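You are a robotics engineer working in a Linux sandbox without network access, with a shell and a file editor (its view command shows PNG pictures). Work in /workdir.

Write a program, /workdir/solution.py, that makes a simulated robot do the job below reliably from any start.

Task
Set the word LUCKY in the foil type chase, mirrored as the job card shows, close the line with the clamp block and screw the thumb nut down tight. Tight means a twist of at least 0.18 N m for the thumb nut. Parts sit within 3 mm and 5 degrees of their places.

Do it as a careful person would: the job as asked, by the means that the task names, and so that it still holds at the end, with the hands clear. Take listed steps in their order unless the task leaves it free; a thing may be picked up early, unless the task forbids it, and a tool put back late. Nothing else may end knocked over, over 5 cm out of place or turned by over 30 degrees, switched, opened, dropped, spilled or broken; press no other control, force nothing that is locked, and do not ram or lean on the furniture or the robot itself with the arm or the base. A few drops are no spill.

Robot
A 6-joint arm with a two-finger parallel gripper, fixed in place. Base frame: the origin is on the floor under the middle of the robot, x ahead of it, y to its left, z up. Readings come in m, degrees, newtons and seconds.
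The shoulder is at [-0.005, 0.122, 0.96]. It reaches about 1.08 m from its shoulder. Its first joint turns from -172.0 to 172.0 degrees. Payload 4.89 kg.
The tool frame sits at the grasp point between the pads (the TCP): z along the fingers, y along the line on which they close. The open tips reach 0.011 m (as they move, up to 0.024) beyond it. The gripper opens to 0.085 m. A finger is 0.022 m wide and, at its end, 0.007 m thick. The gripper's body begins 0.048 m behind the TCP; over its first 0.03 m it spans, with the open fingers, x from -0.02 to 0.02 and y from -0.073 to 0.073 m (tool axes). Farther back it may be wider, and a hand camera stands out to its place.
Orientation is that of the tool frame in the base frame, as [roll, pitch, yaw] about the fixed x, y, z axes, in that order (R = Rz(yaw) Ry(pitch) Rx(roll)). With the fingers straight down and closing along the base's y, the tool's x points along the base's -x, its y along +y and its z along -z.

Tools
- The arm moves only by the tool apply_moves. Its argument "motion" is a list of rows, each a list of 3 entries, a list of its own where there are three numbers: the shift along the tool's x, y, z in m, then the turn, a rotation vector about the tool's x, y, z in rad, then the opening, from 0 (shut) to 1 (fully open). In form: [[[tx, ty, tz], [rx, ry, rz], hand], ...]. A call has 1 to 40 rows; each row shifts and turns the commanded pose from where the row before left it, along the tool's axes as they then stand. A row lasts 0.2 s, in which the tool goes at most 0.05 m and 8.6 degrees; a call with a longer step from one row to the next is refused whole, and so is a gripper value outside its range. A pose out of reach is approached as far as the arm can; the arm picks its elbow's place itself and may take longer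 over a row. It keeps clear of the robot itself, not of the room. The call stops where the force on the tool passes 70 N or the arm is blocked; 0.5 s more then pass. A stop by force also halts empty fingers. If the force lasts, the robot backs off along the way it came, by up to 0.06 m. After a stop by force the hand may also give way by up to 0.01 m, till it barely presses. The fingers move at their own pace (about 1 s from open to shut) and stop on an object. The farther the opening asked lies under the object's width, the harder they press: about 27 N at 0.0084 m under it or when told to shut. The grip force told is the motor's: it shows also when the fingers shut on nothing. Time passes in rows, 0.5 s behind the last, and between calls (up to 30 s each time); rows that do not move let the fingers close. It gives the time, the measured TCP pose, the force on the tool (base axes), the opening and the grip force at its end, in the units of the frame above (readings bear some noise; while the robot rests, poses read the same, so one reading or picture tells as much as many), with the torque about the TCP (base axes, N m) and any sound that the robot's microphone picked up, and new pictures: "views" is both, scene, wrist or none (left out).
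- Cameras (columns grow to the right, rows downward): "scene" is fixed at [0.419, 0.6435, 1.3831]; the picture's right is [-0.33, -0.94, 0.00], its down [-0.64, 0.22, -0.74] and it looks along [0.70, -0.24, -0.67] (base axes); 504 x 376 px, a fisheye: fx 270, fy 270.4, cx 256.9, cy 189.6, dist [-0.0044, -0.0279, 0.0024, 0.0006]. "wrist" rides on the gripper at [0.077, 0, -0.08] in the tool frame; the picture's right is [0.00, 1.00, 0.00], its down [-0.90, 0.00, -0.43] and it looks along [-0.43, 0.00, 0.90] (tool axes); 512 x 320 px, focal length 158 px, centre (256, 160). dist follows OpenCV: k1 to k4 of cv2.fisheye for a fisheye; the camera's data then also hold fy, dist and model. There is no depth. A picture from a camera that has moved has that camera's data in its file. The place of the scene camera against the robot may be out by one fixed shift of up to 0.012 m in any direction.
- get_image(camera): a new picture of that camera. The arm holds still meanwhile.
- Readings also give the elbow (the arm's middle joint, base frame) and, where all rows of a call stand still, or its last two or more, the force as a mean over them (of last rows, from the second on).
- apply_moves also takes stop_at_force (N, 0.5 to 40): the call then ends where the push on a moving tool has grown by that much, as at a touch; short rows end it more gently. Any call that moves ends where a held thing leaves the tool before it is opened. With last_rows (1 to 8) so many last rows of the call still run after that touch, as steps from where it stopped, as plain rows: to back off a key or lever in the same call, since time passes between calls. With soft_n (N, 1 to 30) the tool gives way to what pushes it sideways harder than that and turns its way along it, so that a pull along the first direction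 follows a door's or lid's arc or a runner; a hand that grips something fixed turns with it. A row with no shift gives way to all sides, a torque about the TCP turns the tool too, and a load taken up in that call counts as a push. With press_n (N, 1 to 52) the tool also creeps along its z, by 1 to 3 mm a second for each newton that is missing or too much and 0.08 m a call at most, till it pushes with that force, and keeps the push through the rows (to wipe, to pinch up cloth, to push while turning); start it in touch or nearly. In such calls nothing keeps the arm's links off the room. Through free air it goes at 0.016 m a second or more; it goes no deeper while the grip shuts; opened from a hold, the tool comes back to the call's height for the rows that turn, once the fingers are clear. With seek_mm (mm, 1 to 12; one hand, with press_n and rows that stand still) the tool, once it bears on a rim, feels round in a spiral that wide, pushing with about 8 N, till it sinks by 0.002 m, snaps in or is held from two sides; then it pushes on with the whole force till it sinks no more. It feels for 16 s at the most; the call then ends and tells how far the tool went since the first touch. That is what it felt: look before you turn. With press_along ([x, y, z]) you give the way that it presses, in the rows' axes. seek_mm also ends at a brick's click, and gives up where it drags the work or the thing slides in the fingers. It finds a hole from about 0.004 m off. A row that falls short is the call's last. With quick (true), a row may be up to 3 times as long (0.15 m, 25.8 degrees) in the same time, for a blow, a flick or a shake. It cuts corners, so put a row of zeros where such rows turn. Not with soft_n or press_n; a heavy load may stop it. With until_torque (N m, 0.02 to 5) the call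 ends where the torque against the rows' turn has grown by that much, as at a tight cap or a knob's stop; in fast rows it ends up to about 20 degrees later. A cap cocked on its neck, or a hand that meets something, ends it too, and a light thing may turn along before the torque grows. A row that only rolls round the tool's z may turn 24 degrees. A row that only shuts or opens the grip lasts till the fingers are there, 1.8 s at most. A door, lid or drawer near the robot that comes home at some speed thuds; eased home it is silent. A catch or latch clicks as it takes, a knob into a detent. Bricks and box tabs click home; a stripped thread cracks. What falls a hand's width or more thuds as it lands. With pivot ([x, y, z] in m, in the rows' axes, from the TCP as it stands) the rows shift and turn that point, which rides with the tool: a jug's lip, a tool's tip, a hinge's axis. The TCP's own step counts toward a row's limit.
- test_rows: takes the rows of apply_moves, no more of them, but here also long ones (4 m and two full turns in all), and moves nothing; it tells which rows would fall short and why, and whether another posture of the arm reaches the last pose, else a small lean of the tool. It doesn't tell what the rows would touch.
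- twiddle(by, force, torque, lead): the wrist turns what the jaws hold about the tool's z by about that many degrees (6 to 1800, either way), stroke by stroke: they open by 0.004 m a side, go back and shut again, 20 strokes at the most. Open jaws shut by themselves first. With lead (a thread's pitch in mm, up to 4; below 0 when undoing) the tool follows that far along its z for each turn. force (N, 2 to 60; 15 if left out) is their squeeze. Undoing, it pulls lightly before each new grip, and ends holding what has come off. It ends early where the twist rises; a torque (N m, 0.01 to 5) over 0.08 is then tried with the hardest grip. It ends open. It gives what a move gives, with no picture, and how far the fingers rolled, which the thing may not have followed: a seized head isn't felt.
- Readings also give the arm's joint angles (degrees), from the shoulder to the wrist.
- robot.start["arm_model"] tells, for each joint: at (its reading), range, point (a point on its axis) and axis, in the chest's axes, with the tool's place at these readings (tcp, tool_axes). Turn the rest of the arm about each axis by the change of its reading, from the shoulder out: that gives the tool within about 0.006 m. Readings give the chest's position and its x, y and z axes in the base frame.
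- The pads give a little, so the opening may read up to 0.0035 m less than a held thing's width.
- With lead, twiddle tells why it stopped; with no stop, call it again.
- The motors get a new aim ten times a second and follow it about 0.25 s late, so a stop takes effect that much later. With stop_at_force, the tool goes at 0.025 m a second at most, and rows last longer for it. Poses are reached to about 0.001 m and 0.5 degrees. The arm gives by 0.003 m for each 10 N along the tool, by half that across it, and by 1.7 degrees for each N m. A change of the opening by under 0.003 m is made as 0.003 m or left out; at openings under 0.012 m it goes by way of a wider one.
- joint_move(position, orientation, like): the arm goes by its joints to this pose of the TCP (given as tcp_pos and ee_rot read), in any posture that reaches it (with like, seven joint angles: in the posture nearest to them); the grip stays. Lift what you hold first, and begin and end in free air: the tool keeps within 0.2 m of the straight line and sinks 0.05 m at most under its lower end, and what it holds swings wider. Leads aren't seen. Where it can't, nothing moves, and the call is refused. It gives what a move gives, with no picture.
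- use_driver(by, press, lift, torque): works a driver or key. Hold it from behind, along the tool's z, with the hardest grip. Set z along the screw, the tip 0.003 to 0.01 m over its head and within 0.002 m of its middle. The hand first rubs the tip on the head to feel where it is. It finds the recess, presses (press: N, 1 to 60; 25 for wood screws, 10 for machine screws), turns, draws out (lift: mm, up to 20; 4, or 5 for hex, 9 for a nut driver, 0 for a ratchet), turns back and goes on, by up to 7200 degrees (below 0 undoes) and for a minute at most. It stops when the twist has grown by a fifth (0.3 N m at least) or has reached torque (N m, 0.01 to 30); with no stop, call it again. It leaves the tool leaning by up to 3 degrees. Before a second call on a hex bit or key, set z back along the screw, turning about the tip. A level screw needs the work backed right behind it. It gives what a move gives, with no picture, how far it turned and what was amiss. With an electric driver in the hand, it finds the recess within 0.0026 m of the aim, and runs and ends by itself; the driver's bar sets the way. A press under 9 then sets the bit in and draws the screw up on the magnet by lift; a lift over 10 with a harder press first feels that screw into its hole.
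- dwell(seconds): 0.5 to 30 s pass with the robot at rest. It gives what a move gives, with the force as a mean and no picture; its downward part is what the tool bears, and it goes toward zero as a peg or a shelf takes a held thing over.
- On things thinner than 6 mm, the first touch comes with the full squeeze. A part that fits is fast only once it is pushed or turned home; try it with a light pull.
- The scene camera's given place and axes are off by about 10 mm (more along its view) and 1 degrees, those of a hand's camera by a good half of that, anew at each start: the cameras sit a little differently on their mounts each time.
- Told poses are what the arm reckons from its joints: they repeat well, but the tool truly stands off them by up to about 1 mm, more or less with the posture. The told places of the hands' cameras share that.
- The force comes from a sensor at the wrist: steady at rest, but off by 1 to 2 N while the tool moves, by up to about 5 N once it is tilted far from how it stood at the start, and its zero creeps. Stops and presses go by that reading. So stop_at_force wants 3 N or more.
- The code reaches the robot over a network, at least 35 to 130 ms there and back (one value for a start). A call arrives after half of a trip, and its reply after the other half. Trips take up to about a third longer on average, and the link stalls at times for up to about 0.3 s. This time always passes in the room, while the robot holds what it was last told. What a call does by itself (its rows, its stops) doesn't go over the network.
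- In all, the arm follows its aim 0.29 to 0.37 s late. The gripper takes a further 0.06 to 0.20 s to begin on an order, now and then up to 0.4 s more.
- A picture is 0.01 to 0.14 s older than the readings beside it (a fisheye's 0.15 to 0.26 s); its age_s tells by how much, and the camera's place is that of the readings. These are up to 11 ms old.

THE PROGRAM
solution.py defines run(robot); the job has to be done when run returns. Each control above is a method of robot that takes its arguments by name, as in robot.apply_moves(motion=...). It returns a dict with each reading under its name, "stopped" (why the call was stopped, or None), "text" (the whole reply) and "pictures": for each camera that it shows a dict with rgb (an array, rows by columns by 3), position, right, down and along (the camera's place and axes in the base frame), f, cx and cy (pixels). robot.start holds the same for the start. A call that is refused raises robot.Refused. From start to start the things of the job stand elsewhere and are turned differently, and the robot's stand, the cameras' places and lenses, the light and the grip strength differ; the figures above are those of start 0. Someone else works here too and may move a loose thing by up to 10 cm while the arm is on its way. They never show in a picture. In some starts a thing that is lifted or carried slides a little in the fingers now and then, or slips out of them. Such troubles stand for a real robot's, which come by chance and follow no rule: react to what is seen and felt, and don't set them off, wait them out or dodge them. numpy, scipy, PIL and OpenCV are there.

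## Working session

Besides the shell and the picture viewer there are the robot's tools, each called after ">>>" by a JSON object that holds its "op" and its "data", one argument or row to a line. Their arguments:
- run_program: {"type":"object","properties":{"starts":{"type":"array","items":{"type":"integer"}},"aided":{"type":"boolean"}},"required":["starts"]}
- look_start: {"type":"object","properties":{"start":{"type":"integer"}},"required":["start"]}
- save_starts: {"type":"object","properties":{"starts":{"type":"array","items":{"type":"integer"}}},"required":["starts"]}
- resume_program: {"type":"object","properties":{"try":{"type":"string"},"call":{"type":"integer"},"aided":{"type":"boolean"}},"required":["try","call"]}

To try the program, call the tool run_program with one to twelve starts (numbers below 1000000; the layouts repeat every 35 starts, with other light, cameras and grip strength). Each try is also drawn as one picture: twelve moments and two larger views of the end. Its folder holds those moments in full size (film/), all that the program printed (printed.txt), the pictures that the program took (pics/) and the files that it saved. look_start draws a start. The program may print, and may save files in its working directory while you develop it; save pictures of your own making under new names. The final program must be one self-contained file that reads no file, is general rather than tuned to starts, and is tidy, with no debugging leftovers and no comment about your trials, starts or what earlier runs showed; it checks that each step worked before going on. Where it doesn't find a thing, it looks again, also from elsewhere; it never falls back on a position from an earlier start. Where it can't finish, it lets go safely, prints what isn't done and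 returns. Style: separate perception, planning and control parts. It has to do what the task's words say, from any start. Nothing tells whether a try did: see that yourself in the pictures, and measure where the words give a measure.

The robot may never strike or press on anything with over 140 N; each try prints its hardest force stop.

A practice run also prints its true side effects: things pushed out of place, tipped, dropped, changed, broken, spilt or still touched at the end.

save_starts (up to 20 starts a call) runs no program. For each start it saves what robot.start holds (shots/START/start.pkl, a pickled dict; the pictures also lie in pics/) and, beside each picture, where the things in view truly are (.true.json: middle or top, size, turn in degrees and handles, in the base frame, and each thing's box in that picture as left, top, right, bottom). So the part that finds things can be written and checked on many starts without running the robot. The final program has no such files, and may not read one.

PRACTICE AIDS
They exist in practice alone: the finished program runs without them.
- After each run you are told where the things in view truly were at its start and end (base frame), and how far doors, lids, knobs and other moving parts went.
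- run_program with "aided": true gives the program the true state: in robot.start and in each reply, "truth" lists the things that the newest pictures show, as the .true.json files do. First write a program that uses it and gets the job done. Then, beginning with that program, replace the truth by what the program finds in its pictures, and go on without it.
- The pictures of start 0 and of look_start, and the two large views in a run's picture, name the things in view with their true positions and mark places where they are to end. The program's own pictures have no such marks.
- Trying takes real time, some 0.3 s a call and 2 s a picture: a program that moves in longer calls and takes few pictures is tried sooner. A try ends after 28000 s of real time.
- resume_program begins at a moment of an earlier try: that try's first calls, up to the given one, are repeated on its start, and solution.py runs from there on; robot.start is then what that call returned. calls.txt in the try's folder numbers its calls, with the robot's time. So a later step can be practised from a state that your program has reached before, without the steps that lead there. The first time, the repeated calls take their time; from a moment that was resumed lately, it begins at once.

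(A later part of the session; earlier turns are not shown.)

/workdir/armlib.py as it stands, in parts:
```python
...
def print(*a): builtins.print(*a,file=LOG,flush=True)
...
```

View /workdir/tmp/m.png

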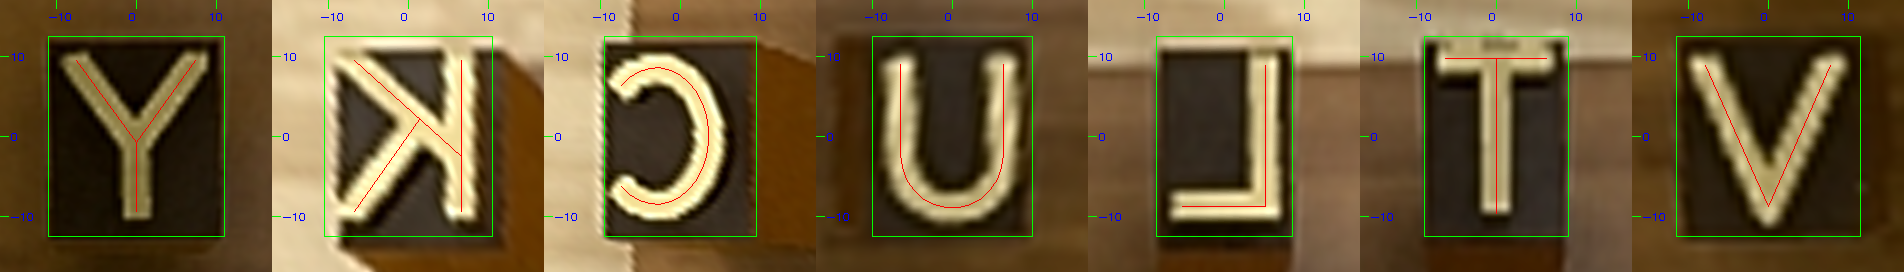

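```bash
mkdir -p /workdir/src; cd /workdir; cat > src/a_parts.py <<'EOF'
"""Set LUCKY in the foil type chase, close the line with the clamp block, tighten the nut.

Sections: geometry, the parts, perception, planning, control, the job.
Lengths are in metres and angles in degrees unless a name says otherwise.
"""
from dataclasses import dataclass
from functools import lru_cache

import cv2
import numpy as np
from scipy.ndimage import map_coordinates
from scipy.optimize import least_squares
from scipy.spatial.transform import Rotation

# ======================================================================== geometry

MM = 0.001
X, Y, Z = np.eye(3)


def turn(axis, degrees):
    return Rotation.from_rotvec(np.asarray(axis, float) * np.radians(degrees)).as_matrix()


def rotvec(matrix):
    return Rotation.from_matrix(matrix).as_rotvec()


def wrap(degrees, period=360.0):
    return (degrees + period / 2) % period - period / 2


def unit(vector):
    return vector / max(np.linalg.norm(vector), 1e-9)


def heading(vector):
    return float(np.degrees(np.arctan2(vector[1], vector[0])))


def apart(a, b):
    """Distance between two points as seen from above."""
    return float(np.hypot(a[0] - b[0], a[1] - b[1]))


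class Pose:
    """A rigid frame: origin p and axes R."""

    def __init__(self, p=(0, 0, 0), R=np.eye(3)):
        self.p, self.R = np.array(p, float), np.array(R, float)

    def __matmul__(self, other):
        return Pose(self.p + self.R @ other.p, self.R @ other.R)

    def inverse(self):
        return Pose(-self.R.T @ self.p, self.R.T)

    def to_world(self, points):
        return np.asarray(points) @ self.R.T + self.p

    def to_local(self, points):
        return (np.asarray(points) - self.p) @ self.R

    def shifted(self, shift):
        return Pose(self.p + shift, self.R)

    def nudged(self, step):
        """Moved by a shift and a rotation vector (rad), both in its own axes."""
        return self @ Pose(step[:3], Rotation.from_rotvec(step[3:6]).as_matrix())

    @property
    def yaw(self):
        return wrap(heading(self.R[:, 1]) - 90)


def upright(position, yaw):
    return Pose(position, turn(Z, yaw))


def hand_axes(yaw, lean=0.0):
    """Fingers down and tool x along yaw; a positive lean points the fingers that way too."""
    return turn(Z, yaw) @ np.diag([1.0, -1.0, -1.0]) @ turn(Y, lean)


def box_corners(low, high):
    return np.array([(x, y, z) for x in (low[0], high[0]) for y in (low[1], high[1])
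                     for z in (low[2], high[2])])


# ======================================================================== the parts

@dataclass(frozen=True)
class Part:
    """A loose part. Its frame is at its middle, z up; a type's letter stands along +y."""
    name: str
    size: tuple
    letter: str = ''

    @property
    def half(self):
        return np.array(self.size) / 2


def arc(x, y, rx, ry, start, end):
    angles = np.radians(np.linspace(start, end, 17))
    return list(zip(x + rx * np.cos(angles), y + ry * np.sin(angles)))


# Body width and the middle lines of the mirrored letter's strokes, in mm.
FONT = {
    'L': (17, [[(5.2, 8.9), (5.2, -8.9), (-5.2, -8.9)]]),
    'U': (20, [[(-6.4, 9.0), *arc(0, -2.4, 6.4, 6.6, 180, 360), (6.4, 9.0)]]),
    'C': (19, [arc(-1.0, 0, 6.6, 8.7, -132, 132)]),
    'K': (21, [[(6.7, 9.2), (6.7, -9.2)], [(-6.7, 9.2), (6.7, -2.6)], [(1.5, 2.0), (-6.7, -9.2)]]),
    'Y': (22, [[(-7.4, 9.3), (0, -0.8), (7.4, 9.3)], [(0, -0.8), (0, -9.3)]]),
    'T': (18, [[(-6.0, 9.0), (6.0, 9.0)], [(0, 9.0), (0, -9.3)]]),
    'V': (23, [[(-7.9, 9.2), (0, -9.0), (7.9, 9.2)]]),
}
TYPES = {letter: Part(f'letter {letter}', (width * MM, 25 * MM, 23 * MM), letter)
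         for letter, (width, _) in FONT.items()}
WORD = 'LUCKY'
LINE = [TYPES[letter] for letter in reversed(WORD)]     # mirrored: from the head wall on
BLOCK = Part('clamp block', (56 * MM, 25 * MM, 19 * MM))
NUT = Part('thumb nut', (28 * MM, 28 * MM, 16 * MM))
HOLE_X, HOLE_RADIUS = 12 * MM, 3.6 * MM                 # the hole in the block
BOARD_HEIGHT = 10 * MM
NOMINAL_BENCH_Z = 0.85

# The chase's frame lies on the bench under the middle of its plate, x toward the stud.
FLOOR_Z, WALL_Z, STUD_Z = 16 * MM, 26 * MM, 41 * MM
HEAD_X, FOOT_X, STUD_X = -82.5 * MM, 76 * MM, 58.5 * MM
CHANNEL_Y, STUD_RADIUS = 13.3 * MM, 2.4 * MM

# The gripper.
FULL_OPENING, FINGER_HALF_WIDTH = 0.085, 0.011


def tip_reach(opening):
    """How far the fingertips reach beyond the TCP."""
    return float(np.interp(opening, [0.025, 0.04, 0.06, 0.085], [0.0239, 0.0224, 0.0188, 0.0108]))

EOF
cat > src/b_camera.py <<'EOF'

# ======================================================================== perception: camera

class Mount:
    """The error of the wrist camera's told pose, and the height of the bench."""

    def __init__(self):
        self.error = np.zeros(6)
        self.bench_z = NOMINAL_BENCH_Z
        self.known = False


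def measured_pose(reading):
    return Pose(reading['tcp_pos'],
                Rotation.from_euler('xyz', reading['ee_rot'], degrees=True).as_matrix())


class View:
    """One wrist picture, with the poses of camera and hand."""

    def __init__(self, reading, mount):
        picture = reading['pictures']['wrist']
        self.mount = mount
        self.rgb = np.asarray(picture['rgb'], np.float32)
        axes = np.column_stack([picture['right'], picture['down'], picture['along']])
        self.told = Pose(picture['position'], Rotation.from_matrix(axes).as_matrix())
        self.f = picture['f']
        self.centre = np.array([picture['cx'], picture['cy']]) - 0.5
        self.hand, self.opening = measured_pose(reading), reading['opening']
        smooth = np.log(cv2.GaussianBlur(self.rgb, (0, 0), 0.6) + 12)
        self.tones = np.dstack([smooth[..., 1], smooth[..., 0] - smooth[..., 2],
                                smooth[..., 0] - smooth[..., 1]])
        self.correct()
        self.mask_gripper()

    def correct(self):
        self.camera = self.told.nudged(self.mount.error)

    def project(self, points):
        local = self.camera.to_local(points)
        return self.f * local[..., :2] / np.maximum(local[..., 2:], MM) + self.centre

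    def on_plane(self, pixels, z):
        flat = (np.asarray(pixels, float) - self.centre) / self.f
        rays = np.concatenate([flat, np.ones_like(flat[..., :1])], -1) @ self.camera.R.T
        return self.camera.p + rays * (z - self.camera.p[2]) / np.minimum(rays[..., 2:], -0.05)

    def mask_gripper(self):
        """Marks the pixels that the gripper leaves clear."""
        self.clear = np.zeros(self.rgb.shape[:2], np.uint8)
        self.clear[2:int(self.centre[1] + 0.78 * self.f), 2:-2] = 1
        tip, inner = tip_reach(self.opening), self.opening / 2
        pad = box_corners((-0.0115, inner, tip - 0.04), (0.0115, inner + 0.011, tip))
        links = np.vstack([
            box_corners((-0.02, inner - 0.003, tip - 0.046), (0.02, inner + 0.028, tip - 0.04)),
            box_corners((-0.02, 0.004, -0.07), (0.02, 0.085, -0.055))])
        for side in (1, -1):
            for points in (pad, links):
                self.hide(self.hand.to_world(points * (1, side, 1)), 1 if self.mount.known else 14)

    def hide(self, points, margin):
        hull = cv2.convexHull(np.clip(self.project(points), -5000, 5000).round().astype(np.int32))
        cv2.fillConvexPoly(self.clear, hull, 0)
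        cv2.polylines(self.clear, [hull], True, 0, 2 * margin)

    def is_clear(self, pixels):
        return sample(self.clear, pixels, order=0) > 0

    def rectify(self, image, plane, interpolation=cv2.INTER_LINEAR):
        """The image as it falls on a grid of world points."""
        pixels = np.clip(self.project(plane), -9, 9999).astype(np.float32)
        return cv2.remap(image, pixels, None, interpolation)

    def bench_tones(self):
        """The commonest light, warm tone of the picture: that of the wooden bench."""
        tones = self.tones[self.clear > 0][::5]
        warm = tones[(tones[:, 1] > 0.15) & (tones[:, 1] < 1.0) & (tones[:, 2] < 0.4)]
        warm = warm if len(warm) > 50 else tones
        return np.median(warm[warm[:, 0] >= np.percentile(warm[:, 0], 30)], axis=0)


def sample(image, pixels, order=1):
    where = np.moveaxis(pixels[..., ::-1], -1, 0)
    if image.ndim == 2:
        return map_coordinates(image, where, order=order)
    return np.stack([map_coordinates(image[..., k], where, order=order)
                     for k in range(image.shape[2])], -1)


def plane_grid(centre, z, radius, step):
    """A level grid of world points; columns run along x and rows along y."""
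    ticks = np.arange(-round(radius / step), round(radius / step) + 1) * step
    x, y = np.meshgrid(centre[0] + ticks, centre[1] + ticks)
    return np.dstack([x, y, np.full_like(x, z)])


def grain(view, plane):
    """The wood's fine pattern on the grid, and where it is seen well."""
    off = np.abs(view.tones - view.bench_tones())
    wood = (view.clear > 0) & (off[..., 0] < 0.6) & (off[..., 1] < 0.3) & (off[..., 2] < 0.15)
    seen = view.rectify(cv2.erode(wood.astype(np.uint8), None), plane, cv2.INTER_NEAREST)
    height = view.camera.p[2] - plane[0, 0, 2]
    seen = (seen * (np.linalg.norm(plane - view.camera.p, axis=-1) < 1.7 * height)).astype('f4')
    shade = view.rectify(np.log(view.rgb[..., 1:].mean(2) + 10), plane, cv2.INTER_CUBIC) * seen
    fine, broad = (cv2.GaussianBlur(shade, (0, 0), s) / (cv2.GaussianBlur(seen, (0, 0), s) + 1e-4)
                   for s in (1, 5))
    return (fine - broad) * seen, seen


def match_grain(first, second, plane, reach, half=12):
    """Pairs of grid points that show the same patch of wood, each with a 2 x 2 weight."""
    (pattern, seen), (other, other_seen) = first, second
    step = plane[0, 1, 0] - plane[0, 0, 0]
    reach = int(reach / step)
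    usable = cv2.erode(seen * other_seen, np.ones((2 * half + 1,) * 2))
    wide, pairs = half + reach, []
    ticks = range(wide, len(plane) - wide, half)
    for row, col in ((r, c) for r in ticks for c in ticks if usable[r, c]):
        patch = pattern[row - half:row + half + 1, col - half:col + half + 1]
        window = other[row - wide:row + wide + 1, col - wide:col + wide + 1]
        scores = cv2.matchTemplate(window, patch, cv2.TM_CCOEFF_NORMED)
        _, best, _, (i, j) = cv2.minMaxLoc(scores)
        if best < 0.7 or not (0 < i < 2 * reach and 0 < j < 2 * reach):
            continue
        s = scores[j - 1:j + 2, i - 1:i + 2].astype(float)
        slope = np.array([s[1, 2] - s[1, 0], s[2, 1] - s[0, 1]]) / 2
        mixed = (s[0, 2] + s[2, 0] - s[0, 0] - s[2, 2]) / 4
        bend = np.array([[3 * s[1, 1] - s[1].sum(), mixed], [mixed, 3 * s[1, 1] - s[:, 1].sum()]])
        sharpness, axes = np.linalg.eigh(bend)
        if sharpness[0] > 0.002:
            shift = np.array([i, j]) - reach + np.clip(np.linalg.solve(bend, slope), -1, 1)
            pairs.append((plane[row, col], plane[row, col] + np.append(shift * step, 0),
                          (axes * np.sqrt(sharpness / 0.2)).T))
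    return [np.array(column) for column in zip(*pairs)]


def calibrate(mount, views, centre):
    """Fits the mount so that the wood's grain agrees between the views; True if it does."""
    def adopt(state):
        mount.error, mount.bench_z = state[:6], NOMINAL_BENCH_Z + state[6]
        for view in views:
            view.correct()

    def misfit(state):
        adopt(state)
        gaps = [np.einsum('nij,nj->ni', weights,
                          (a.on_plane(in_a, mount.bench_z) - b.on_plane(in_b, mount.bench_z))[:, :2])
                for a, b, in_a, in_b, weights in matches]
        return np.concatenate([gap.ravel() / tolerance for gap in gaps] + [state / spread])

    spread = np.array([0.01] * 3 + [0.02] * 3 + [0.01])
    state = np.append(mount.error, mount.bench_z - NOMINAL_BENCH_Z)
    for reach, tolerance in ((0.022, 2 * MM), (0.007, 0.6 * MM), (0.004, 0.3 * MM)):
        plane = plane_grid(centre, mount.bench_z, 0.36, 1.3 * MM)
        grains = [grain(view, plane) for view in views]
        matches = []
        for i, a in enumerate(views):
            for j, b in enumerate(views[:i]):
                found = match_grain(grains[i], grains[j], plane, reach)
                if found:
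                    matches.append((a, b, a.project(found[0]), b.project(found[1]), found[2]))
        fit = least_squares(misfit, state, loss='cauchy', x_scale=spread)
        state = fit.x
        adopt(state)
    doubt = np.sqrt(np.diag(np.linalg.pinv(fit.jac.T @ fit.jac)))
    mount.known = bool(np.sum(np.abs(fit.fun) < 1) > 150 and np.median(np.abs(fit.fun)) < 1
                       and doubt[:3].max() < 0.7 * MM)
    trace('calib', len(fit.fun) // 2, np.median(np.abs(fit.fun)), state[:3] * 1000, np.degrees(state[3:6]), state[6] * 1000, doubt * 1000)  #DBG
    for view in views:
        view.mask_gripper()
    return mount.known

EOF
cat > src/c_shapes.py <<'EOF'

# ======================================================================== perception: outlines
# An outline maps the eye's position in a thing's frame to the points on the thing's
# visible edges and the edges' directions there.

def line(a, b, spacing=3 * MM):
    a, b = np.array(a, float), np.array(b, float)
    count = max(2, round(np.linalg.norm(b - a) / spacing))
    points = a + (b - a) * ((np.arange(count) + 1) / (count + 1))[:, None]
    return np.hstack([points, np.tile(unit(b - a), (count, 1))])


def circle(centre, radius, count):
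    angles = np.arange(count) * 2 * np.pi / count
    cos, sin, zero = np.cos(angles), np.sin(angles), np.zeros(count)
    return np.column_stack([np.column_stack([cos, sin, zero]) * radius + centre, -sin, cos, zero])


def rectangle(x0, x1, y, z, spacing=3 * MM):
    corners = [(x0, -y, z), (x1, -y, z), (x1, y, z), (x0, y, z)]
    return np.vstack([line(corners[k - 1], corners[k], spacing * (1 if k % 2 else 0.6))
                      for k in range(4)])


def cylinder_sides(eye, x, radius, z0, z1):
    across = unit(np.cross(Z, eye - x * X)) * radius
    return np.vstack([line(x * X + z0 * Z + side, x * X + z1 * Z + side, 2 * MM)
                      for side in (across, -across)])


def box_outline(size):
    half = np.array(size) / 2

    def outline(eye):
        edges = []
        for along, i, j in ((0, 1, 2), (1, 0, 2), (2, 0, 1)):
            for si, sj in ((1, 1), (1, -1), (-1, 1), (-1, -1)):
                if si * eye[i] > half[i] or sj * eye[j] > half[j]:
                    middle, reach = np.zeros(3), np.eye(3)[along] * half[along]
                    middle[[i, j]] = si * half[i], sj * half[j]
                    edges.append(line(middle - reach, middle + reach, 2 * MM))
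        return np.vstack(edges)
    return outline


def nut_outline(eye):
    radius, z = NUT.half[0] - 0.4 * MM, NUT.half[2] - 0.5 * MM
    z = np.copysign(z, eye[2])
    rim = circle(-z * Z, radius, 40)
    near = rim[rim[:, :2] @ eye[:2] > radius ** 2]
    return np.vstack([circle(z * Z, radius, 40), near, cylinder_sides(eye, 0, NUT.half[0], -z, z)])


def stud_outline(eye):
    return np.vstack([circle((STUD_X, 0, STUD_Z), STUD_RADIUS, 8),
                      cylinder_sides(eye, STUD_X, STUD_RADIUS, WALL_Z - 4 * MM, STUD_Z)])


PLATE_EDGES = rectangle(-94.3 * MM, 94.3 * MM, 36.8 * MM, 15.3 * MM, 5 * MM)
FRAME_EDGES = np.vstack([rectangle(-91 * MM, 85 * MM, 22.1 * MM, WALL_Z, 5 * MM),
                         rectangle(HEAD_X - 0.2 * MM, FOOT_X, CHANNEL_Y, WALL_Z, 5 * MM)])
BOLT_EDGES = np.vstack([circle((x * MM, y * MM, FLOOR_Z), 2.7 * MM, 8)
                        for x in (-70, 0, 70) for y in (-30, 30)])


def chase_outline(eye):
    low = np.vstack([PLATE_EDGES, BOLT_EDGES])
    sight = low[:, :3] + (eye - low[:, :3]) * (WALL_Z - low[:, 2:3]) / (eye[2] - low[:, 2:3])
    behind_frame = (np.abs(sight[:, 0] + 3 * MM) < 89 * MM) & (np.abs(sight[:, 1]) < 23 * MM)
    return np.vstack([low[~behind_frame], FRAME_EDGES])


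def outline_of(part):
    return nut_outline if part is NUT else box_outline(part.size)


def trace_edges(view, outline, pose, reach):
    """For each edge point in sight: the edge found near it, its normal, offset and contrast."""
    edges = outline(pose.to_local(view.camera.p))
    pixels = view.project(pose.to_world(edges[:, :3]))
    ahead = view.project(pose.to_world(edges[:, :3] + 0.1 * MM * edges[:, 3:])) - pixels
    normals = ahead[:, ::-1] * (-1, 1) / (np.linalg.norm(ahead, axis=1, keepdims=True) + 1e-12)
    seen = view.is_clear(pixels + normals) & view.is_clear(pixels - normals)
    points, pixels, normals = edges[seen, :3], pixels[seen], normals[seen]
    steps = np.arange(-reach - 0.5, reach + 0.51, 0.25)
    profiles = sample(view.rgb, pixels[:, None] + normals[:, None] * steps[:, None])
    slopes, steps = np.linalg.norm(profiles[:, 4:] - profiles[:, :-4], axis=-1), steps[2:-2]
    peak = np.argmax(slopes * (1 - 0.4 * (steps / reach) ** 2), axis=1)
    contrast = slopes[np.arange(len(peak)), peak]
    weights = np.clip(slopes - 0.6 * contrast[:, None], 1e-9, None)
    weights *= np.abs(steps - steps[peak, None]) < 1.1
    offsets = weights @ steps / weights.sum(1)
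    return points, pixels + normals * offsets[:, None], normals, offsets, contrast


def support(view, outline, pose):
    """The share of the outline that the picture bears out; 0 if little of it is in sight."""
    points, _, _, offsets, contrast = trace_edges(view, outline, pose, 2.0)
    if len(points) < 0.25 * len(outline(pose.to_local(view.camera.p))):
        return 0.0
    return float(np.mean(np.exp(-(offsets / 0.9) ** 2) * np.clip(contrast / 14 - 0.4, 0, 1)))


ON_BENCH = (0, 1, 5)        # free to shift along x and y and to turn about z
IN_PADS = (0, 1, 2, 4)      # free to shift and to turn about the line between the pads
STEP_SCALE = np.array([MM] * 3 + [0.02] * 3)


def free_step(free, values):
    step = np.zeros(6)
    step[list(free)] = values
    return step * STEP_SCALE


def fit_outline(views, outline, pose, free=ON_BENCH, reaches=(4, 3, 2, 1.5, 1.5)):
    """Moves the pose until the outline lies on the edges in the pictures."""
    def misfit(values):
        moved = pose.nudged(free_step(free, values))
        return np.concatenate([0.2 * values] + [
            np.sum((view.project(moved.to_world(points)) - found) * normals, axis=1)
            * np.clip(contrast / 20 - 0.3, 0, 1)
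            for view, (points, found, normals, _, contrast) in zip(views, traces)])

    for reach in reaches:
        traces = [trace_edges(view, outline, pose, reach) for view in views]
        fit = least_squares(misfit, np.zeros(len(free)), loss='cauchy', f_scale=reach / 4,
                            max_nfev=12)
        pose = pose.nudged(free_step(free, fit.x))
    return pose


def edge_field(view, plane):
    """Edge strength (0 to 1) on the grid, with twice the edge's direction as its phase."""
    def slopes(image):
        return (cv2.Sobel(image, -1, 1, 0) + 1j * cv2.Sobel(image, -1, 0, 1)) / 8

    power = np.sum(np.abs(slopes(view.tones)) ** 2, axis=2)
    strength = power / (power + 0.04 ** 2) * cv2.erode(view.clear, None)
    squares = np.sum(slopes(view.rectify(view.tones, plane, cv2.INTER_CUBIC)) ** 2, axis=2)
    return -squares / (np.abs(squares) + 1e-12) * view.rectify(strength.astype('f4'), plane)


def peaks(scores, count, spacing):
    """The highest few cells of a score map that lie well apart."""
    scores, found = scores.copy(), []
    for _ in range(count):
        _, _, _, (col, row) = cv2.minMaxLoc(scores)
        found.append((row, col))
        cv2.circle(scores, (col, row), int(spacing), -9.0, -1)
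    return found


def scan_outline(view, level_edges, base_z, yaws, centre, radius, count, step=2 * MM):
    """Rough poses at which sets of level edges match the picture best."""
    size = int(max(np.linalg.norm(edges[:, :2], axis=1).max() for edges in level_edges) / step) + 2
    scores = 0
    for edges in level_edges:
        plane = plane_grid(centre, base_z + edges[0, 2], radius, step)
        field = edge_field(view, plane)
        real, imag = (cv2.GaussianBlur(f.astype('f4'), (0, 0), 0.6) for f in (field.real, field.imag))
        layers = []
        for yaw in yaws:
            spin = np.exp(1j * np.radians(yaw))
            spots = (edges[:, 0] + 1j * edges[:, 1]) * spin / step + size * (1 + 1j)
            kernel = np.zeros((2 * size + 1,) * 2, np.complex64)
            np.add.at(kernel, (spots.imag.round().astype(int), spots.real.round().astype(int)),
                      ((edges[:, 3] + 1j * edges[:, 4]) * spin) ** 2)
            layers.append(cv2.filter2D(real, -1, kernel.real.copy())
                          + cv2.filter2D(imag, -1, kernel.imag.copy()))
        scores = scores + np.array(layers)
    return [upright((*plane[row, col, :2], base_z), yaws[np.argmax(scores[:, row, col])])
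            for row, col in peaks(scores.max(0), count, 0.015 / step)]

EOF
cat > tlib.py <<'EOF'
import pickle, json, glob, time, sys
import numpy as np, cv2
np.set_printoptions(suppress=True,precision=2,linewidth=200)
def trace(*a): print(*[round(float(x),3) if isinstance(x,(float,np.floating)) else x for x in a])
for _f in sorted(glob.glob('/workdir/src/[a-y]_*.py')): exec(compile(open(_f).read(),_f,'exec'))
def start(s):
    d=pickle.load(open(f'/workdir/shots/{s}/start.pkl','rb')); t={}
    for c in ['scene','wrist']:
        for x in json.load(open(f'/workdir/shots/{s}/pics/000_{c}.true.json'))['things']: t[x['name']]=x
    return d,t
def draw(v,im,outline,pose,col=(0,255,0),k=1):
    e=outline(pose.to_local(v.camera.p))
    for u in (v.project(pose.to_world(e[:,:3]))+0.5)*k-0.5: cv2.circle(im,(int(round(u[0])),int(round(u[1]))),0,col,-1)
def sheet(ims,n,name='/workdir/tmp/m.png'):
    ims=list(ims)
    while len(ims)%n: ims.append(ims[0]*0)
    cv2.imwrite(name,np.vstack([np.hstack(ims[i:i+n]) for i in range(0,len(ims),n)])[:,:,::-1])
EOF
python3 - <<'EOF'
from tlib import *
ims=[]
for s in range(35):
    d,t=start(s); m=Mount(); v=View(d,m); t0=time.time()
    c=v.on_plane([256,170],0.85)
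    L=scan_outline(v,[PLATE_EDGES,FRAME_EDGES],0.85,np.arange(0,180,3),c,0.55,5,step=2.5*MM)
    R=[]
    for p in L:
        p=fit_outline([v],chase_outline,p,reaches=(2,1.5)); R.append((support(v,chase_outline,p),p))
    tc=t.get('type chase',{}).get('centre')
    print(s,tc,'%.1fs'%(time.time()-t0),[('%.2f'%sc,'%.2f %.2f %.0f'%(*p.p[:2],p.yaw)) for sc,p in R[:4]])
    im=v.rgb.astype(np.uint8); im[v.clear==0]//=2; im[v.clear==0,2]+=60; draw(v,im,chase_outline,R[0][1]); cv2.putText(im,str(s),(10,30),0,0.8,(0,255,255),2); ims.append(im[60:300,80:400].copy())
sheet(ims,6)
EOF
```

```text
0 None 5.4s [('0.28', '0.66 0.29 45'), ('0.25', '0.33 -0.03 44'), ('0.22', '0.35 -0.02 44'), ('0.20', '0.23 -0.04 135')]
1 [0.693, 0.021, 0.87] 5.3s [('0.72', '0.69 0.02 45'), ('0.66', '0.68 0.01 45'), ('0.42', '0.70 -0.14 44'), ('0.37', '0.76 0.29 45')]
2 None 3.8s [('0.32', '0.66 0.42 46'), ('0.26', '0.39 0.34 45'), ('0.20', '0.30 0.08 50'), ('0.33', '0.67 0.43 43')]
3 [0.516, -0.226, 0.87] 3.8s [('0.74', '0.51 -0.22 45'), ('0.54', '0.52 -0.21 45'), ('0.43', '0.59 -0.32 49'), ('0.39', '0.56 -0.28 49')]
4 [0.622, 0.021, 0.87] 3.9s [('0.66', '0.63 0.03 45'), ('0.45', '0.64 0.05 49'), ('0.38', '0.62 0.04 51'), ('0.50', '0.65 0.01 45')]
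5 [0.355, -0.475, 0.87] 4.3s [('0.82', '0.35 -0.48 0'), ('0.70', '0.36 -0.48 0'), ('0.68', '0.35 -0.48 0'), ('0.36', '0.36 -0.46 10')]
6 None 4.4s [('0.22', '0.48 0.22 49'), ('0.20', '0.43 0.27 45'), ('0.22', '0.30 0.05 45'), ('0.27', '0.45 0.25 45')]
7 [0.622, 0.092, 0.87] 5.0s [('0.70', '0.62 0.08 44'), ('0.58', '0.61 0.08 44'), ('0.56', '0.63 0.10 45'), ('0.33', '0.62 0.08 43')]
8 [0.455, -0.475, 0.87] 4.9s [('0.72', '0.45 -0.47 -0'), ('0.41', '0.43 -0.54 2'), ('0.37', '0.50 -0.54 3'), ('0.41', '0.52 -0.54 3')]
9 [0.728, -0.014, 0.87] 4.8s [('0.27', '0.44 -0.07 45'), ('0.24', '0.61 0.10 46'), ('0.53', '0.72 -0.01 45'), ('0.25', '0.45 -0.06 45')]
10 [0.658, 0.127, 0.87] 4.2s [('0.58', '0.66 0.13 46'), ('0.50', '0.66 0.14 45'), ('0.38', '0.71 0.08 51'), ('0.44', '0.66 0.13 40')]
11 None 4.0s [('0.35', '0.82 -0.20 48'), ('0.36', '0.80 -0.22 47'), ('0.36', '0.80 -0.31 131'), ('0.19', '0.65 0.31 65')]
12 [0.622, 0.021, 0.87] 4.2s [('0.66', '0.62 0.02 45'), ('0.42', '0.69 -0.02 45'), ('0.37', '0.61 0.03 42'), ('0.37', '0.64 -0.08 49')]
13 [0.658, -0.014, 0.87] 4.9s [('0.62', '0.66 -0.01 46'), ('0.48', '0.67 -0.01 45'), ('0.33', '0.73 -0.06 48'), ('0.35', '0.65 0.00 46')]
14 [0.658, 0.056, 0.87] 4.6s [('0.77', '0.66 0.05 45'), ('0.58', '0.67 0.06 45'), ('0.60', '0.65 0.04 45'), ('0.53', '0.70 0.09 45')]
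15 [0.455, -0.375, 0.87] 4.1s [('0.72', '0.45 -0.37 0'), ('0.59', '0.44 -0.37 180'), ('0.53', '0.47 -0.37 0'), ('0.42', '0.45 -0.36 0')]
16 [0.622, 0.092, 0.87] 4.0s [('0.36', '0.29 0.00 45'), ('0.36', '0.47 0.18 44'), ('0.32', '0.28 -0.01 45'), ('0.25', '0.34 0.05 44')]
17 None 4.0s [('0.72', '0.62 0.09 45'), ('0.56', '0.63 0.10 45'), ('0.58', '0.61 0.08 46'), ('0.49', '0.65 0.12 45')]
18 [0.552, 0.021, 0.87] 4.6s [('0.64', '0.56 0.03 45'), ('0.53', '0.55 0.01 45'), ('0.33', '0.63 -0.02 46'), ('0.36', '0.66 -0.06 49')]
19 None 5.5s [('0.23', '0.31 0.06 45'), ('0.22', '0.30 0.05 45'), ('0.12', '0.30 0.07 55'), ('0.16', '0.33 0.05 59')]
20 None 4.3s [('0.40', '0.59 -0.05 47'), ('0.68', '0.59 0.05 46'), ('0.20', '0.43 0.26 46'), ('0.24', '0.47 0.21 45')]
21 None 4.1s [('0.32', '0.81 -0.20 52'), ('0.43', '0.79 -0.32 138'), ('0.33', '0.80 -0.22 51'), ('0.35', '0.70 -0.64 35')]
22 None 4.0s [('0.40', '0.78 -0.24 47'), ('0.29', '0.62 0.31 62'), ('0.39', '0.76 -0.25 47'), ('0.26', '0.61 0.32 64')]
23 [0.622, 0.092, 0.87] 3.9s [('0.53', '0.62 0.10 46'), ('0.48', '0.62 0.10 45'), ('0.44', '0.62 0.09 40'), ('0.33', '0.61 0.11 36')]
24 [0.622, 0.021, 0.87] 3.9s [('0.33', '0.62 -0.09 46'), ('0.41', '0.68 -0.03 45'), ('0.43', '0.70 -0.10 43'), ('0.41', '0.72 -0.07 50')]
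25 None 4.1s [('0.69', '0.71 0.42 -0'), ('0.63', '0.69 0.42 -0'), ('0.69', '0.71 0.42 -0'), ('0.58', '0.68 0.42 180')]
26 None 4.0s [('0.74', '0.64 0.08 45'), ('0.61', '0.65 0.10 45'), ('0.63', '0.63 0.08 45'), ('0.52', '0.70 -0.03 39')]
27 None 3.9s [('0.66', '0.58 0.06 45'), ('0.57', '0.57 0.05 45'), ('0.49', '0.59 0.07 45'), ('0.33', '0.59 0.05 33')]
28 [0.693, 0.092, 0.87] 3.9s [('0.72', '0.71 0.10 45'), ('0.67', '0.70 0.09 45'), ('0.38', '0.76 0.38 45'), ('0.43', '0.70 0.10 51')]
29 [0.658, -0.014, 0.87] 4.0s [('0.60', '0.66 -0.01 46'), ('0.41', '0.65 -0.00 43'), ('0.35', '0.63 0.02 45'), ('0.21', '0.73 0.56 59')]
30 None 4.2s [('0.68', '0.63 0.02 44'), ('0.60', '0.62 0.00 44'), ('0.60', '0.64 0.02 44'), ('0.62', '0.61 -0.00 44')]
31 None 4.1s [('0.46', '0.67 -0.02 49'), ('0.42', '0.66 -0.01 52'), ('0.48', '0.64 0.01 45'), ('0.50', '0.68 -0.01 46')]
32 [0.587, 0.057, 0.87] 3.9s [('0.66', '0.59 0.06 45'), ('0.58', '0.58 0.05 45'), ('0.59', '0.60 0.07 45'), ('0.56', '0.62 0.09 45')]
33 [0.721, -0.05, 0.87] 4.0s [('0.54', '0.72 -0.05 135'), ('0.46', '0.71 -0.04 135'), ('0.35', '0.71 -0.06 150'), ('0.35', '0.73 -0.04 128')]
34 [0.658, -0.014, 0.87] 3.9s [('0.66', '0.66 -0.01 45'), ('0.44', '0.73 -0.11 44'), ('0.43', '0.76 -0.08 44'), ('0.51', '0.64 -0.02 45')]
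```

View /workdir/tmp/m.png

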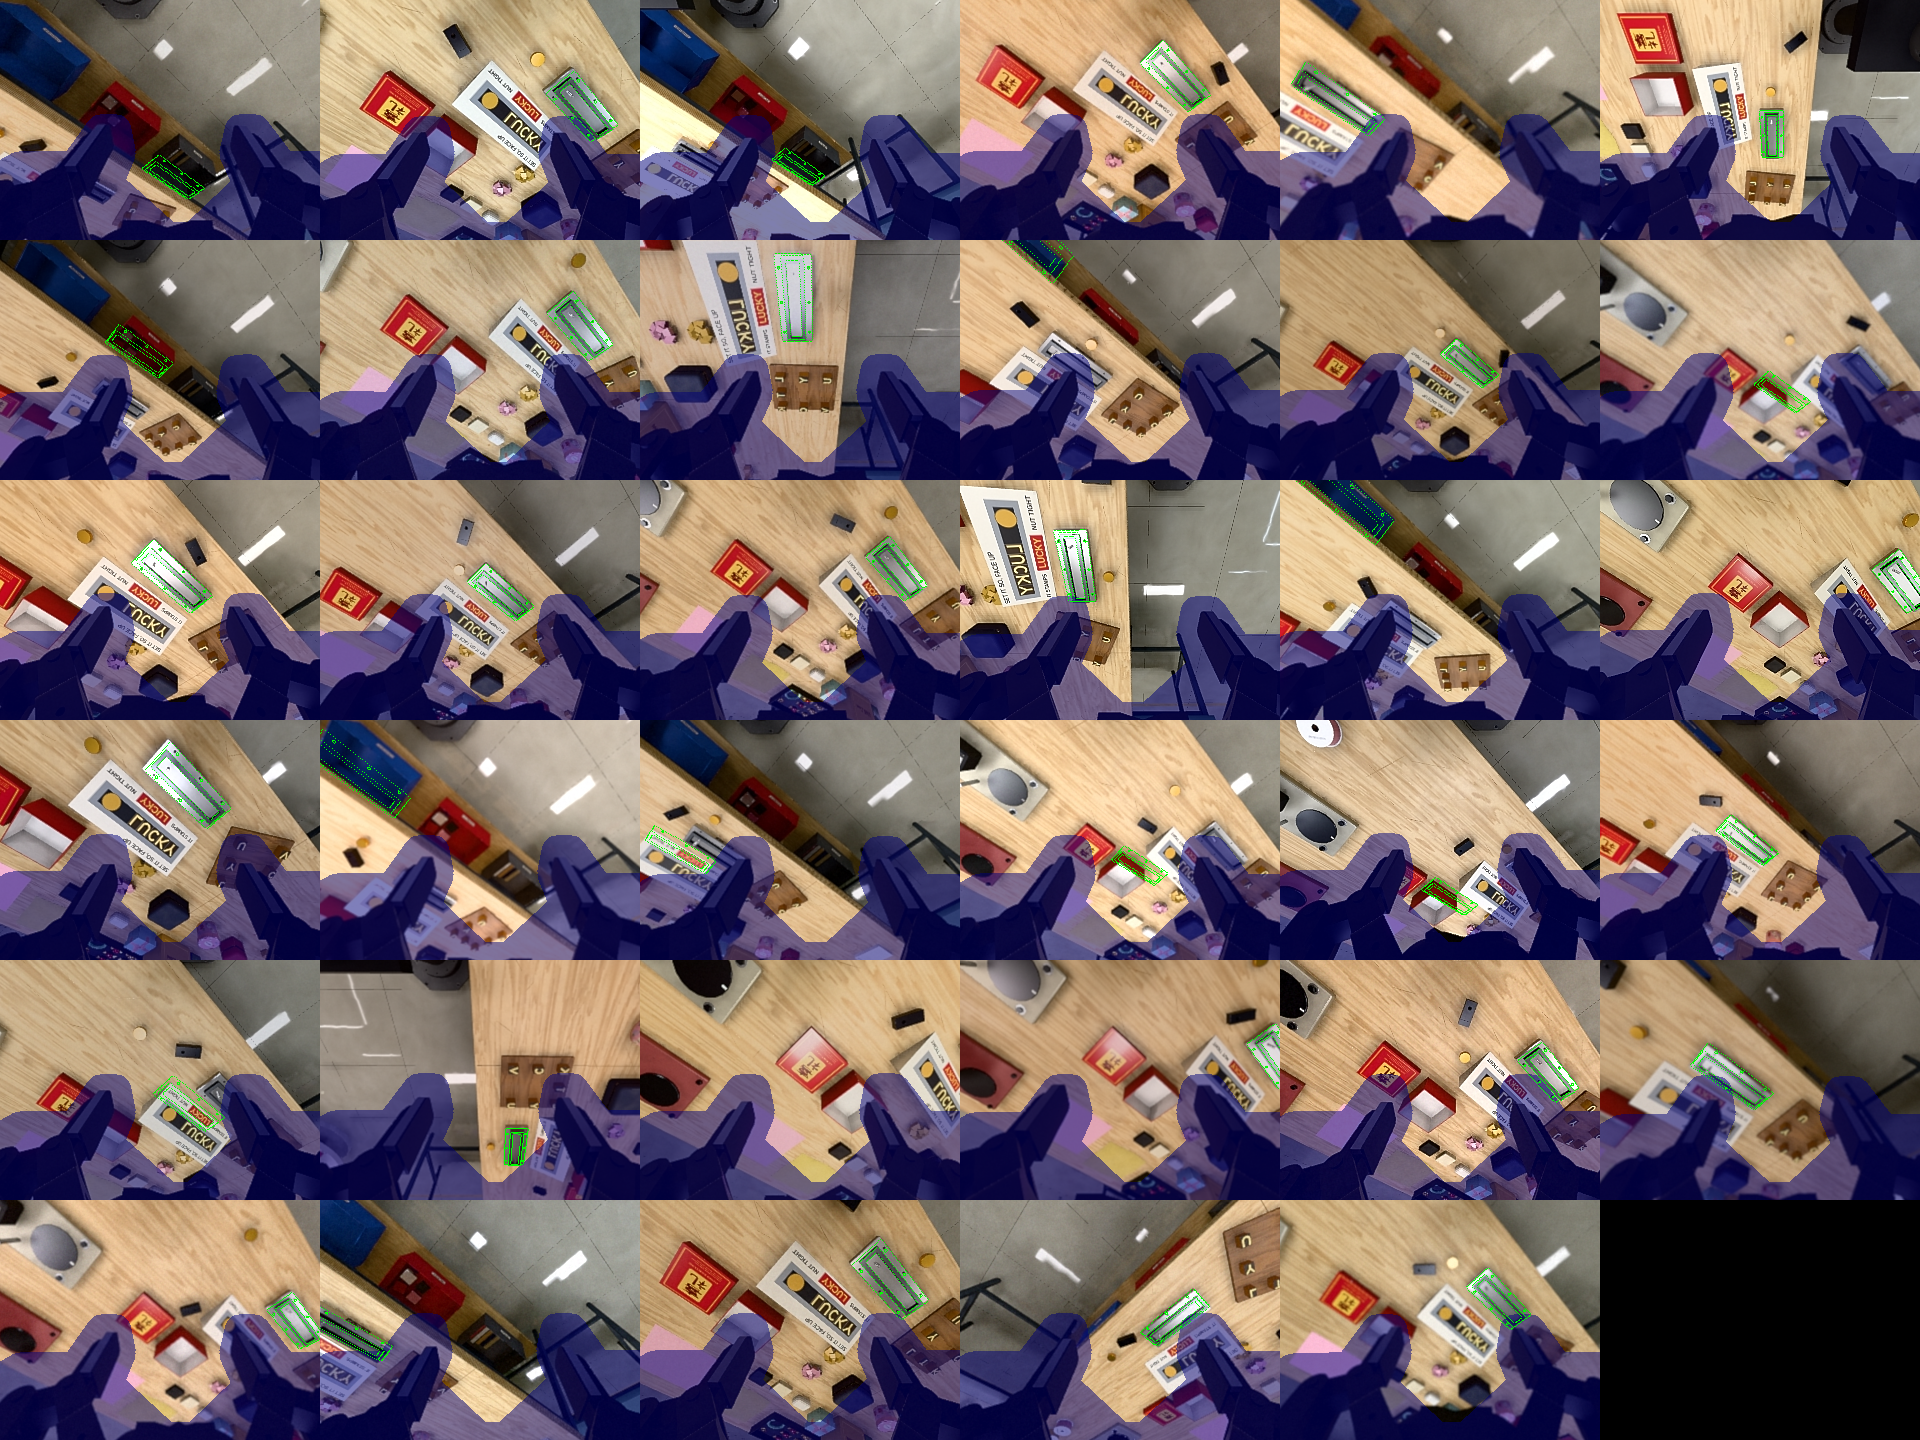

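```bash
cd /workdir && ls -la . src && cat src/a_parts.py
```

```text
.:
total 76
drwxr-xr-x  8 agent agent 4096 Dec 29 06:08 .
drwxr-xr-x 22 root  root  4096 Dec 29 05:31 ..
-rw-r--r--  1 agent agent 2927 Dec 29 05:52 armlib.py
-rw-r--r--  1 agent agent 4733 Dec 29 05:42 dev.py
-rw-r--r--  1 agent agent 2367 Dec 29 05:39 explore1.py
-rw-r--r--  1 agent agent 2843 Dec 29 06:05 glyphfit.py
-rw-r--r--  1 agent agent  658 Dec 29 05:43 meas.py
-rw-r--r--  1 agent agent 4060 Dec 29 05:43 meas2.py
drwxr-xr-x  2 agent agent 4096 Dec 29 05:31 pics
drwxr-xr-x 10 agent agent 4096 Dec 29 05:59 runs
drwxr-xr-x 37 agent agent 4096 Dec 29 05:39 shots
-rw-r--r--  1 agent agent  541 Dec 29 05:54 show.py
-rw-r--r--  1 agent agent 4342 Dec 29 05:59 solution.py
drwxr-xr-x  2 agent agent 4096 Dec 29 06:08 src
drwxr-xr-x  3 agent agent 4096 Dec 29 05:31 start0
-rw-r--r--  1 agent agent  960 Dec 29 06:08 tlib.py
drwxr-xr-x  2 agent agent 4096 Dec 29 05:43 tmp

src:
total 36
drwxr-xr-x 2 agent agent 4096 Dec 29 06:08 .
drwxr-xr-x 8 agent agent 4096 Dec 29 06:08 ..
-rw-r--r-- 1 agent agent 4495 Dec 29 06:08 a_parts.py
-rw-r--r-- 1 agent agent 8305 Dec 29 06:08 b_camera.py
-rw-r--r-- 1 agent agent 7975 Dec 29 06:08 c_shapes.py
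"""Set LUCKY in the foil type chase, close the line with the clamp block, tighten the nut.

Sections: geometry, the parts, perception, planning, control, the job.
Lengths are in metres and angles in degrees unless a name says otherwise.
"""
from dataclasses import dataclass
from functools import lru_cache

import cv2
import numpy as np
from scipy.ndimage import map_coordinates
from scipy.optimize import least_squares
from scipy.spatial.transform import Rotation

# ======================================================================== geometry

MM = 0.001
X, Y, Z = np.eye(3)


def turn(axis, degrees):
    return Rotation.from_rotvec(np.asarray(axis, float) * np.radians(degrees)).as_matrix()


def rotvec(matrix):
    return Rotation.from_matrix(matrix).as_rotvec()


def wrap(degrees, period=360.0):
    return (degrees + period / 2) % period - period / 2


def unit(vector):
    return vector / max(np.linalg.norm(vector), 1e-9)


def heading(vector):
    return float(np.degrees(np.arctan2(vector[1], vector[0])))


def apart(a, b):
    """Distance between two points as seen from above."""
    return float(np.hypot(a[0] - b[0], a[1] - b[1]))


class Pose:
    """A rigid frame: origin p and axes R."""

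    def __init__(self, p=(0, 0, 0), R=np.eye(3)):
        self.p, self.R = np.array(p, float), np.array(R, float)

    def __matmul__(self, other):
        return Pose(self.p + self.R @ other.p, self.R @ other.R)

    def inverse(self):
        return Pose(-self.R.T @ self.p, self.R.T)

    def to_world(self, points):
        return np.asarray(points) @ self.R.T + self.p

    def to_local(self, points):
        return (np.asarray(points) - self.p) @ self.R

    def shifted(self, shift):
        return Pose(self.p + shift, self.R)

    def nudged(self, step):
        """Moved by a shift and a rotation vector (rad), both in its own axes."""
        return self @ Pose(step[:3], Rotation.from_rotvec(step[3:6]).as_matrix())

    @property
    def yaw(self):
        return wrap(heading(self.R[:, 1]) - 90)


def upright(position, yaw):
    return Pose(position, turn(Z, yaw))


def hand_axes(yaw, lean=0.0):
    """Fingers down and tool x along yaw; a positive lean points the fingers that way too."""
    return turn(Z, yaw) @ np.diag([1.0, -1.0, -1.0]) @ turn(Y, lean)


def box_corners(low, high):
    return np.array([(x, y, z) for x in (low[0], high[0]) for y in (low[1], high[1])
                     for z in (low[2], high[2])])


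# ======================================================================== the parts

@dataclass(frozen=True)
class Part:
    """A loose part. Its frame is at its middle, z up; a type's letter stands along +y."""
    name: str
    size: tuple
    letter: str = ''

    @property
    def half(self):
        return np.array(self.size) / 2


def arc(x, y, rx, ry, start, end):
    angles = np.radians(np.linspace(start, end, 17))
    return list(zip(x + rx * np.cos(angles), y + ry * np.sin(angles)))


# Body width and the middle lines of the mirrored letter's strokes, in mm.
FONT = {
    'L': (17, [[(5.2, 8.9), (5.2, -8.9), (-5.2, -8.9)]]),
    'U': (20, [[(-6.4, 9.0), *arc(0, -2.4, 6.4, 6.6, 180, 360), (6.4, 9.0)]]),
    'C': (19, [arc(-1.0, 0, 6.6, 8.7, -132, 132)]),
    'K': (21, [[(6.7, 9.2), (6.7, -9.2)], [(-6.7, 9.2), (6.7, -2.6)], [(1.5, 2.0), (-6.7, -9.2)]]),
    'Y': (22, [[(-7.4, 9.3), (0, -0.8), (7.4, 9.3)], [(0, -0.8), (0, -9.3)]]),
    'T': (18, [[(-6.0, 9.0), (6.0, 9.0)], [(0, 9.0), (0, -9.3)]]),
    'V': (23, [[(-7.9, 9.2), (0, -9.0), (7.9, 9.2)]]),
}
TYPES = {letter: Part(f'letter {letter}', (width * MM, 25 * MM, 23 * MM), letter)
         for letter, (width, _) in FONT.items()}
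WORD = 'LUCKY'
LINE = [TYPES[letter] for letter in reversed(WORD)]     # mirrored: from the head wall on
BLOCK = Part('clamp block', (56 * MM, 25 * MM, 19 * MM))
NUT = Part('thumb nut', (28 * MM, 28 * MM, 16 * MM))
HOLE_X, HOLE_RADIUS = 12 * MM, 3.6 * MM                 # the hole in the block
BOARD_HEIGHT = 10 * MM
NOMINAL_BENCH_Z = 0.85

# The chase's frame lies on the bench under the middle of its plate, x toward the stud.
FLOOR_Z, WALL_Z, STUD_Z = 16 * MM, 26 * MM, 41 * MM
HEAD_X, FOOT_X, STUD_X = -82.5 * MM, 76 * MM, 58.5 * MM
CHANNEL_Y, STUD_RADIUS = 13.3 * MM, 2.4 * MM

# The gripper.
FULL_OPENING, FINGER_HALF_WIDTH = 0.085, 0.011


def tip_reach(opening):
    """How far the fingertips reach beyond the TCP."""
    return float(np.interp(opening, [0.025, 0.04, 0.06, 0.085], [0.0239, 0.0224, 0.0188, 0.0108]))
```

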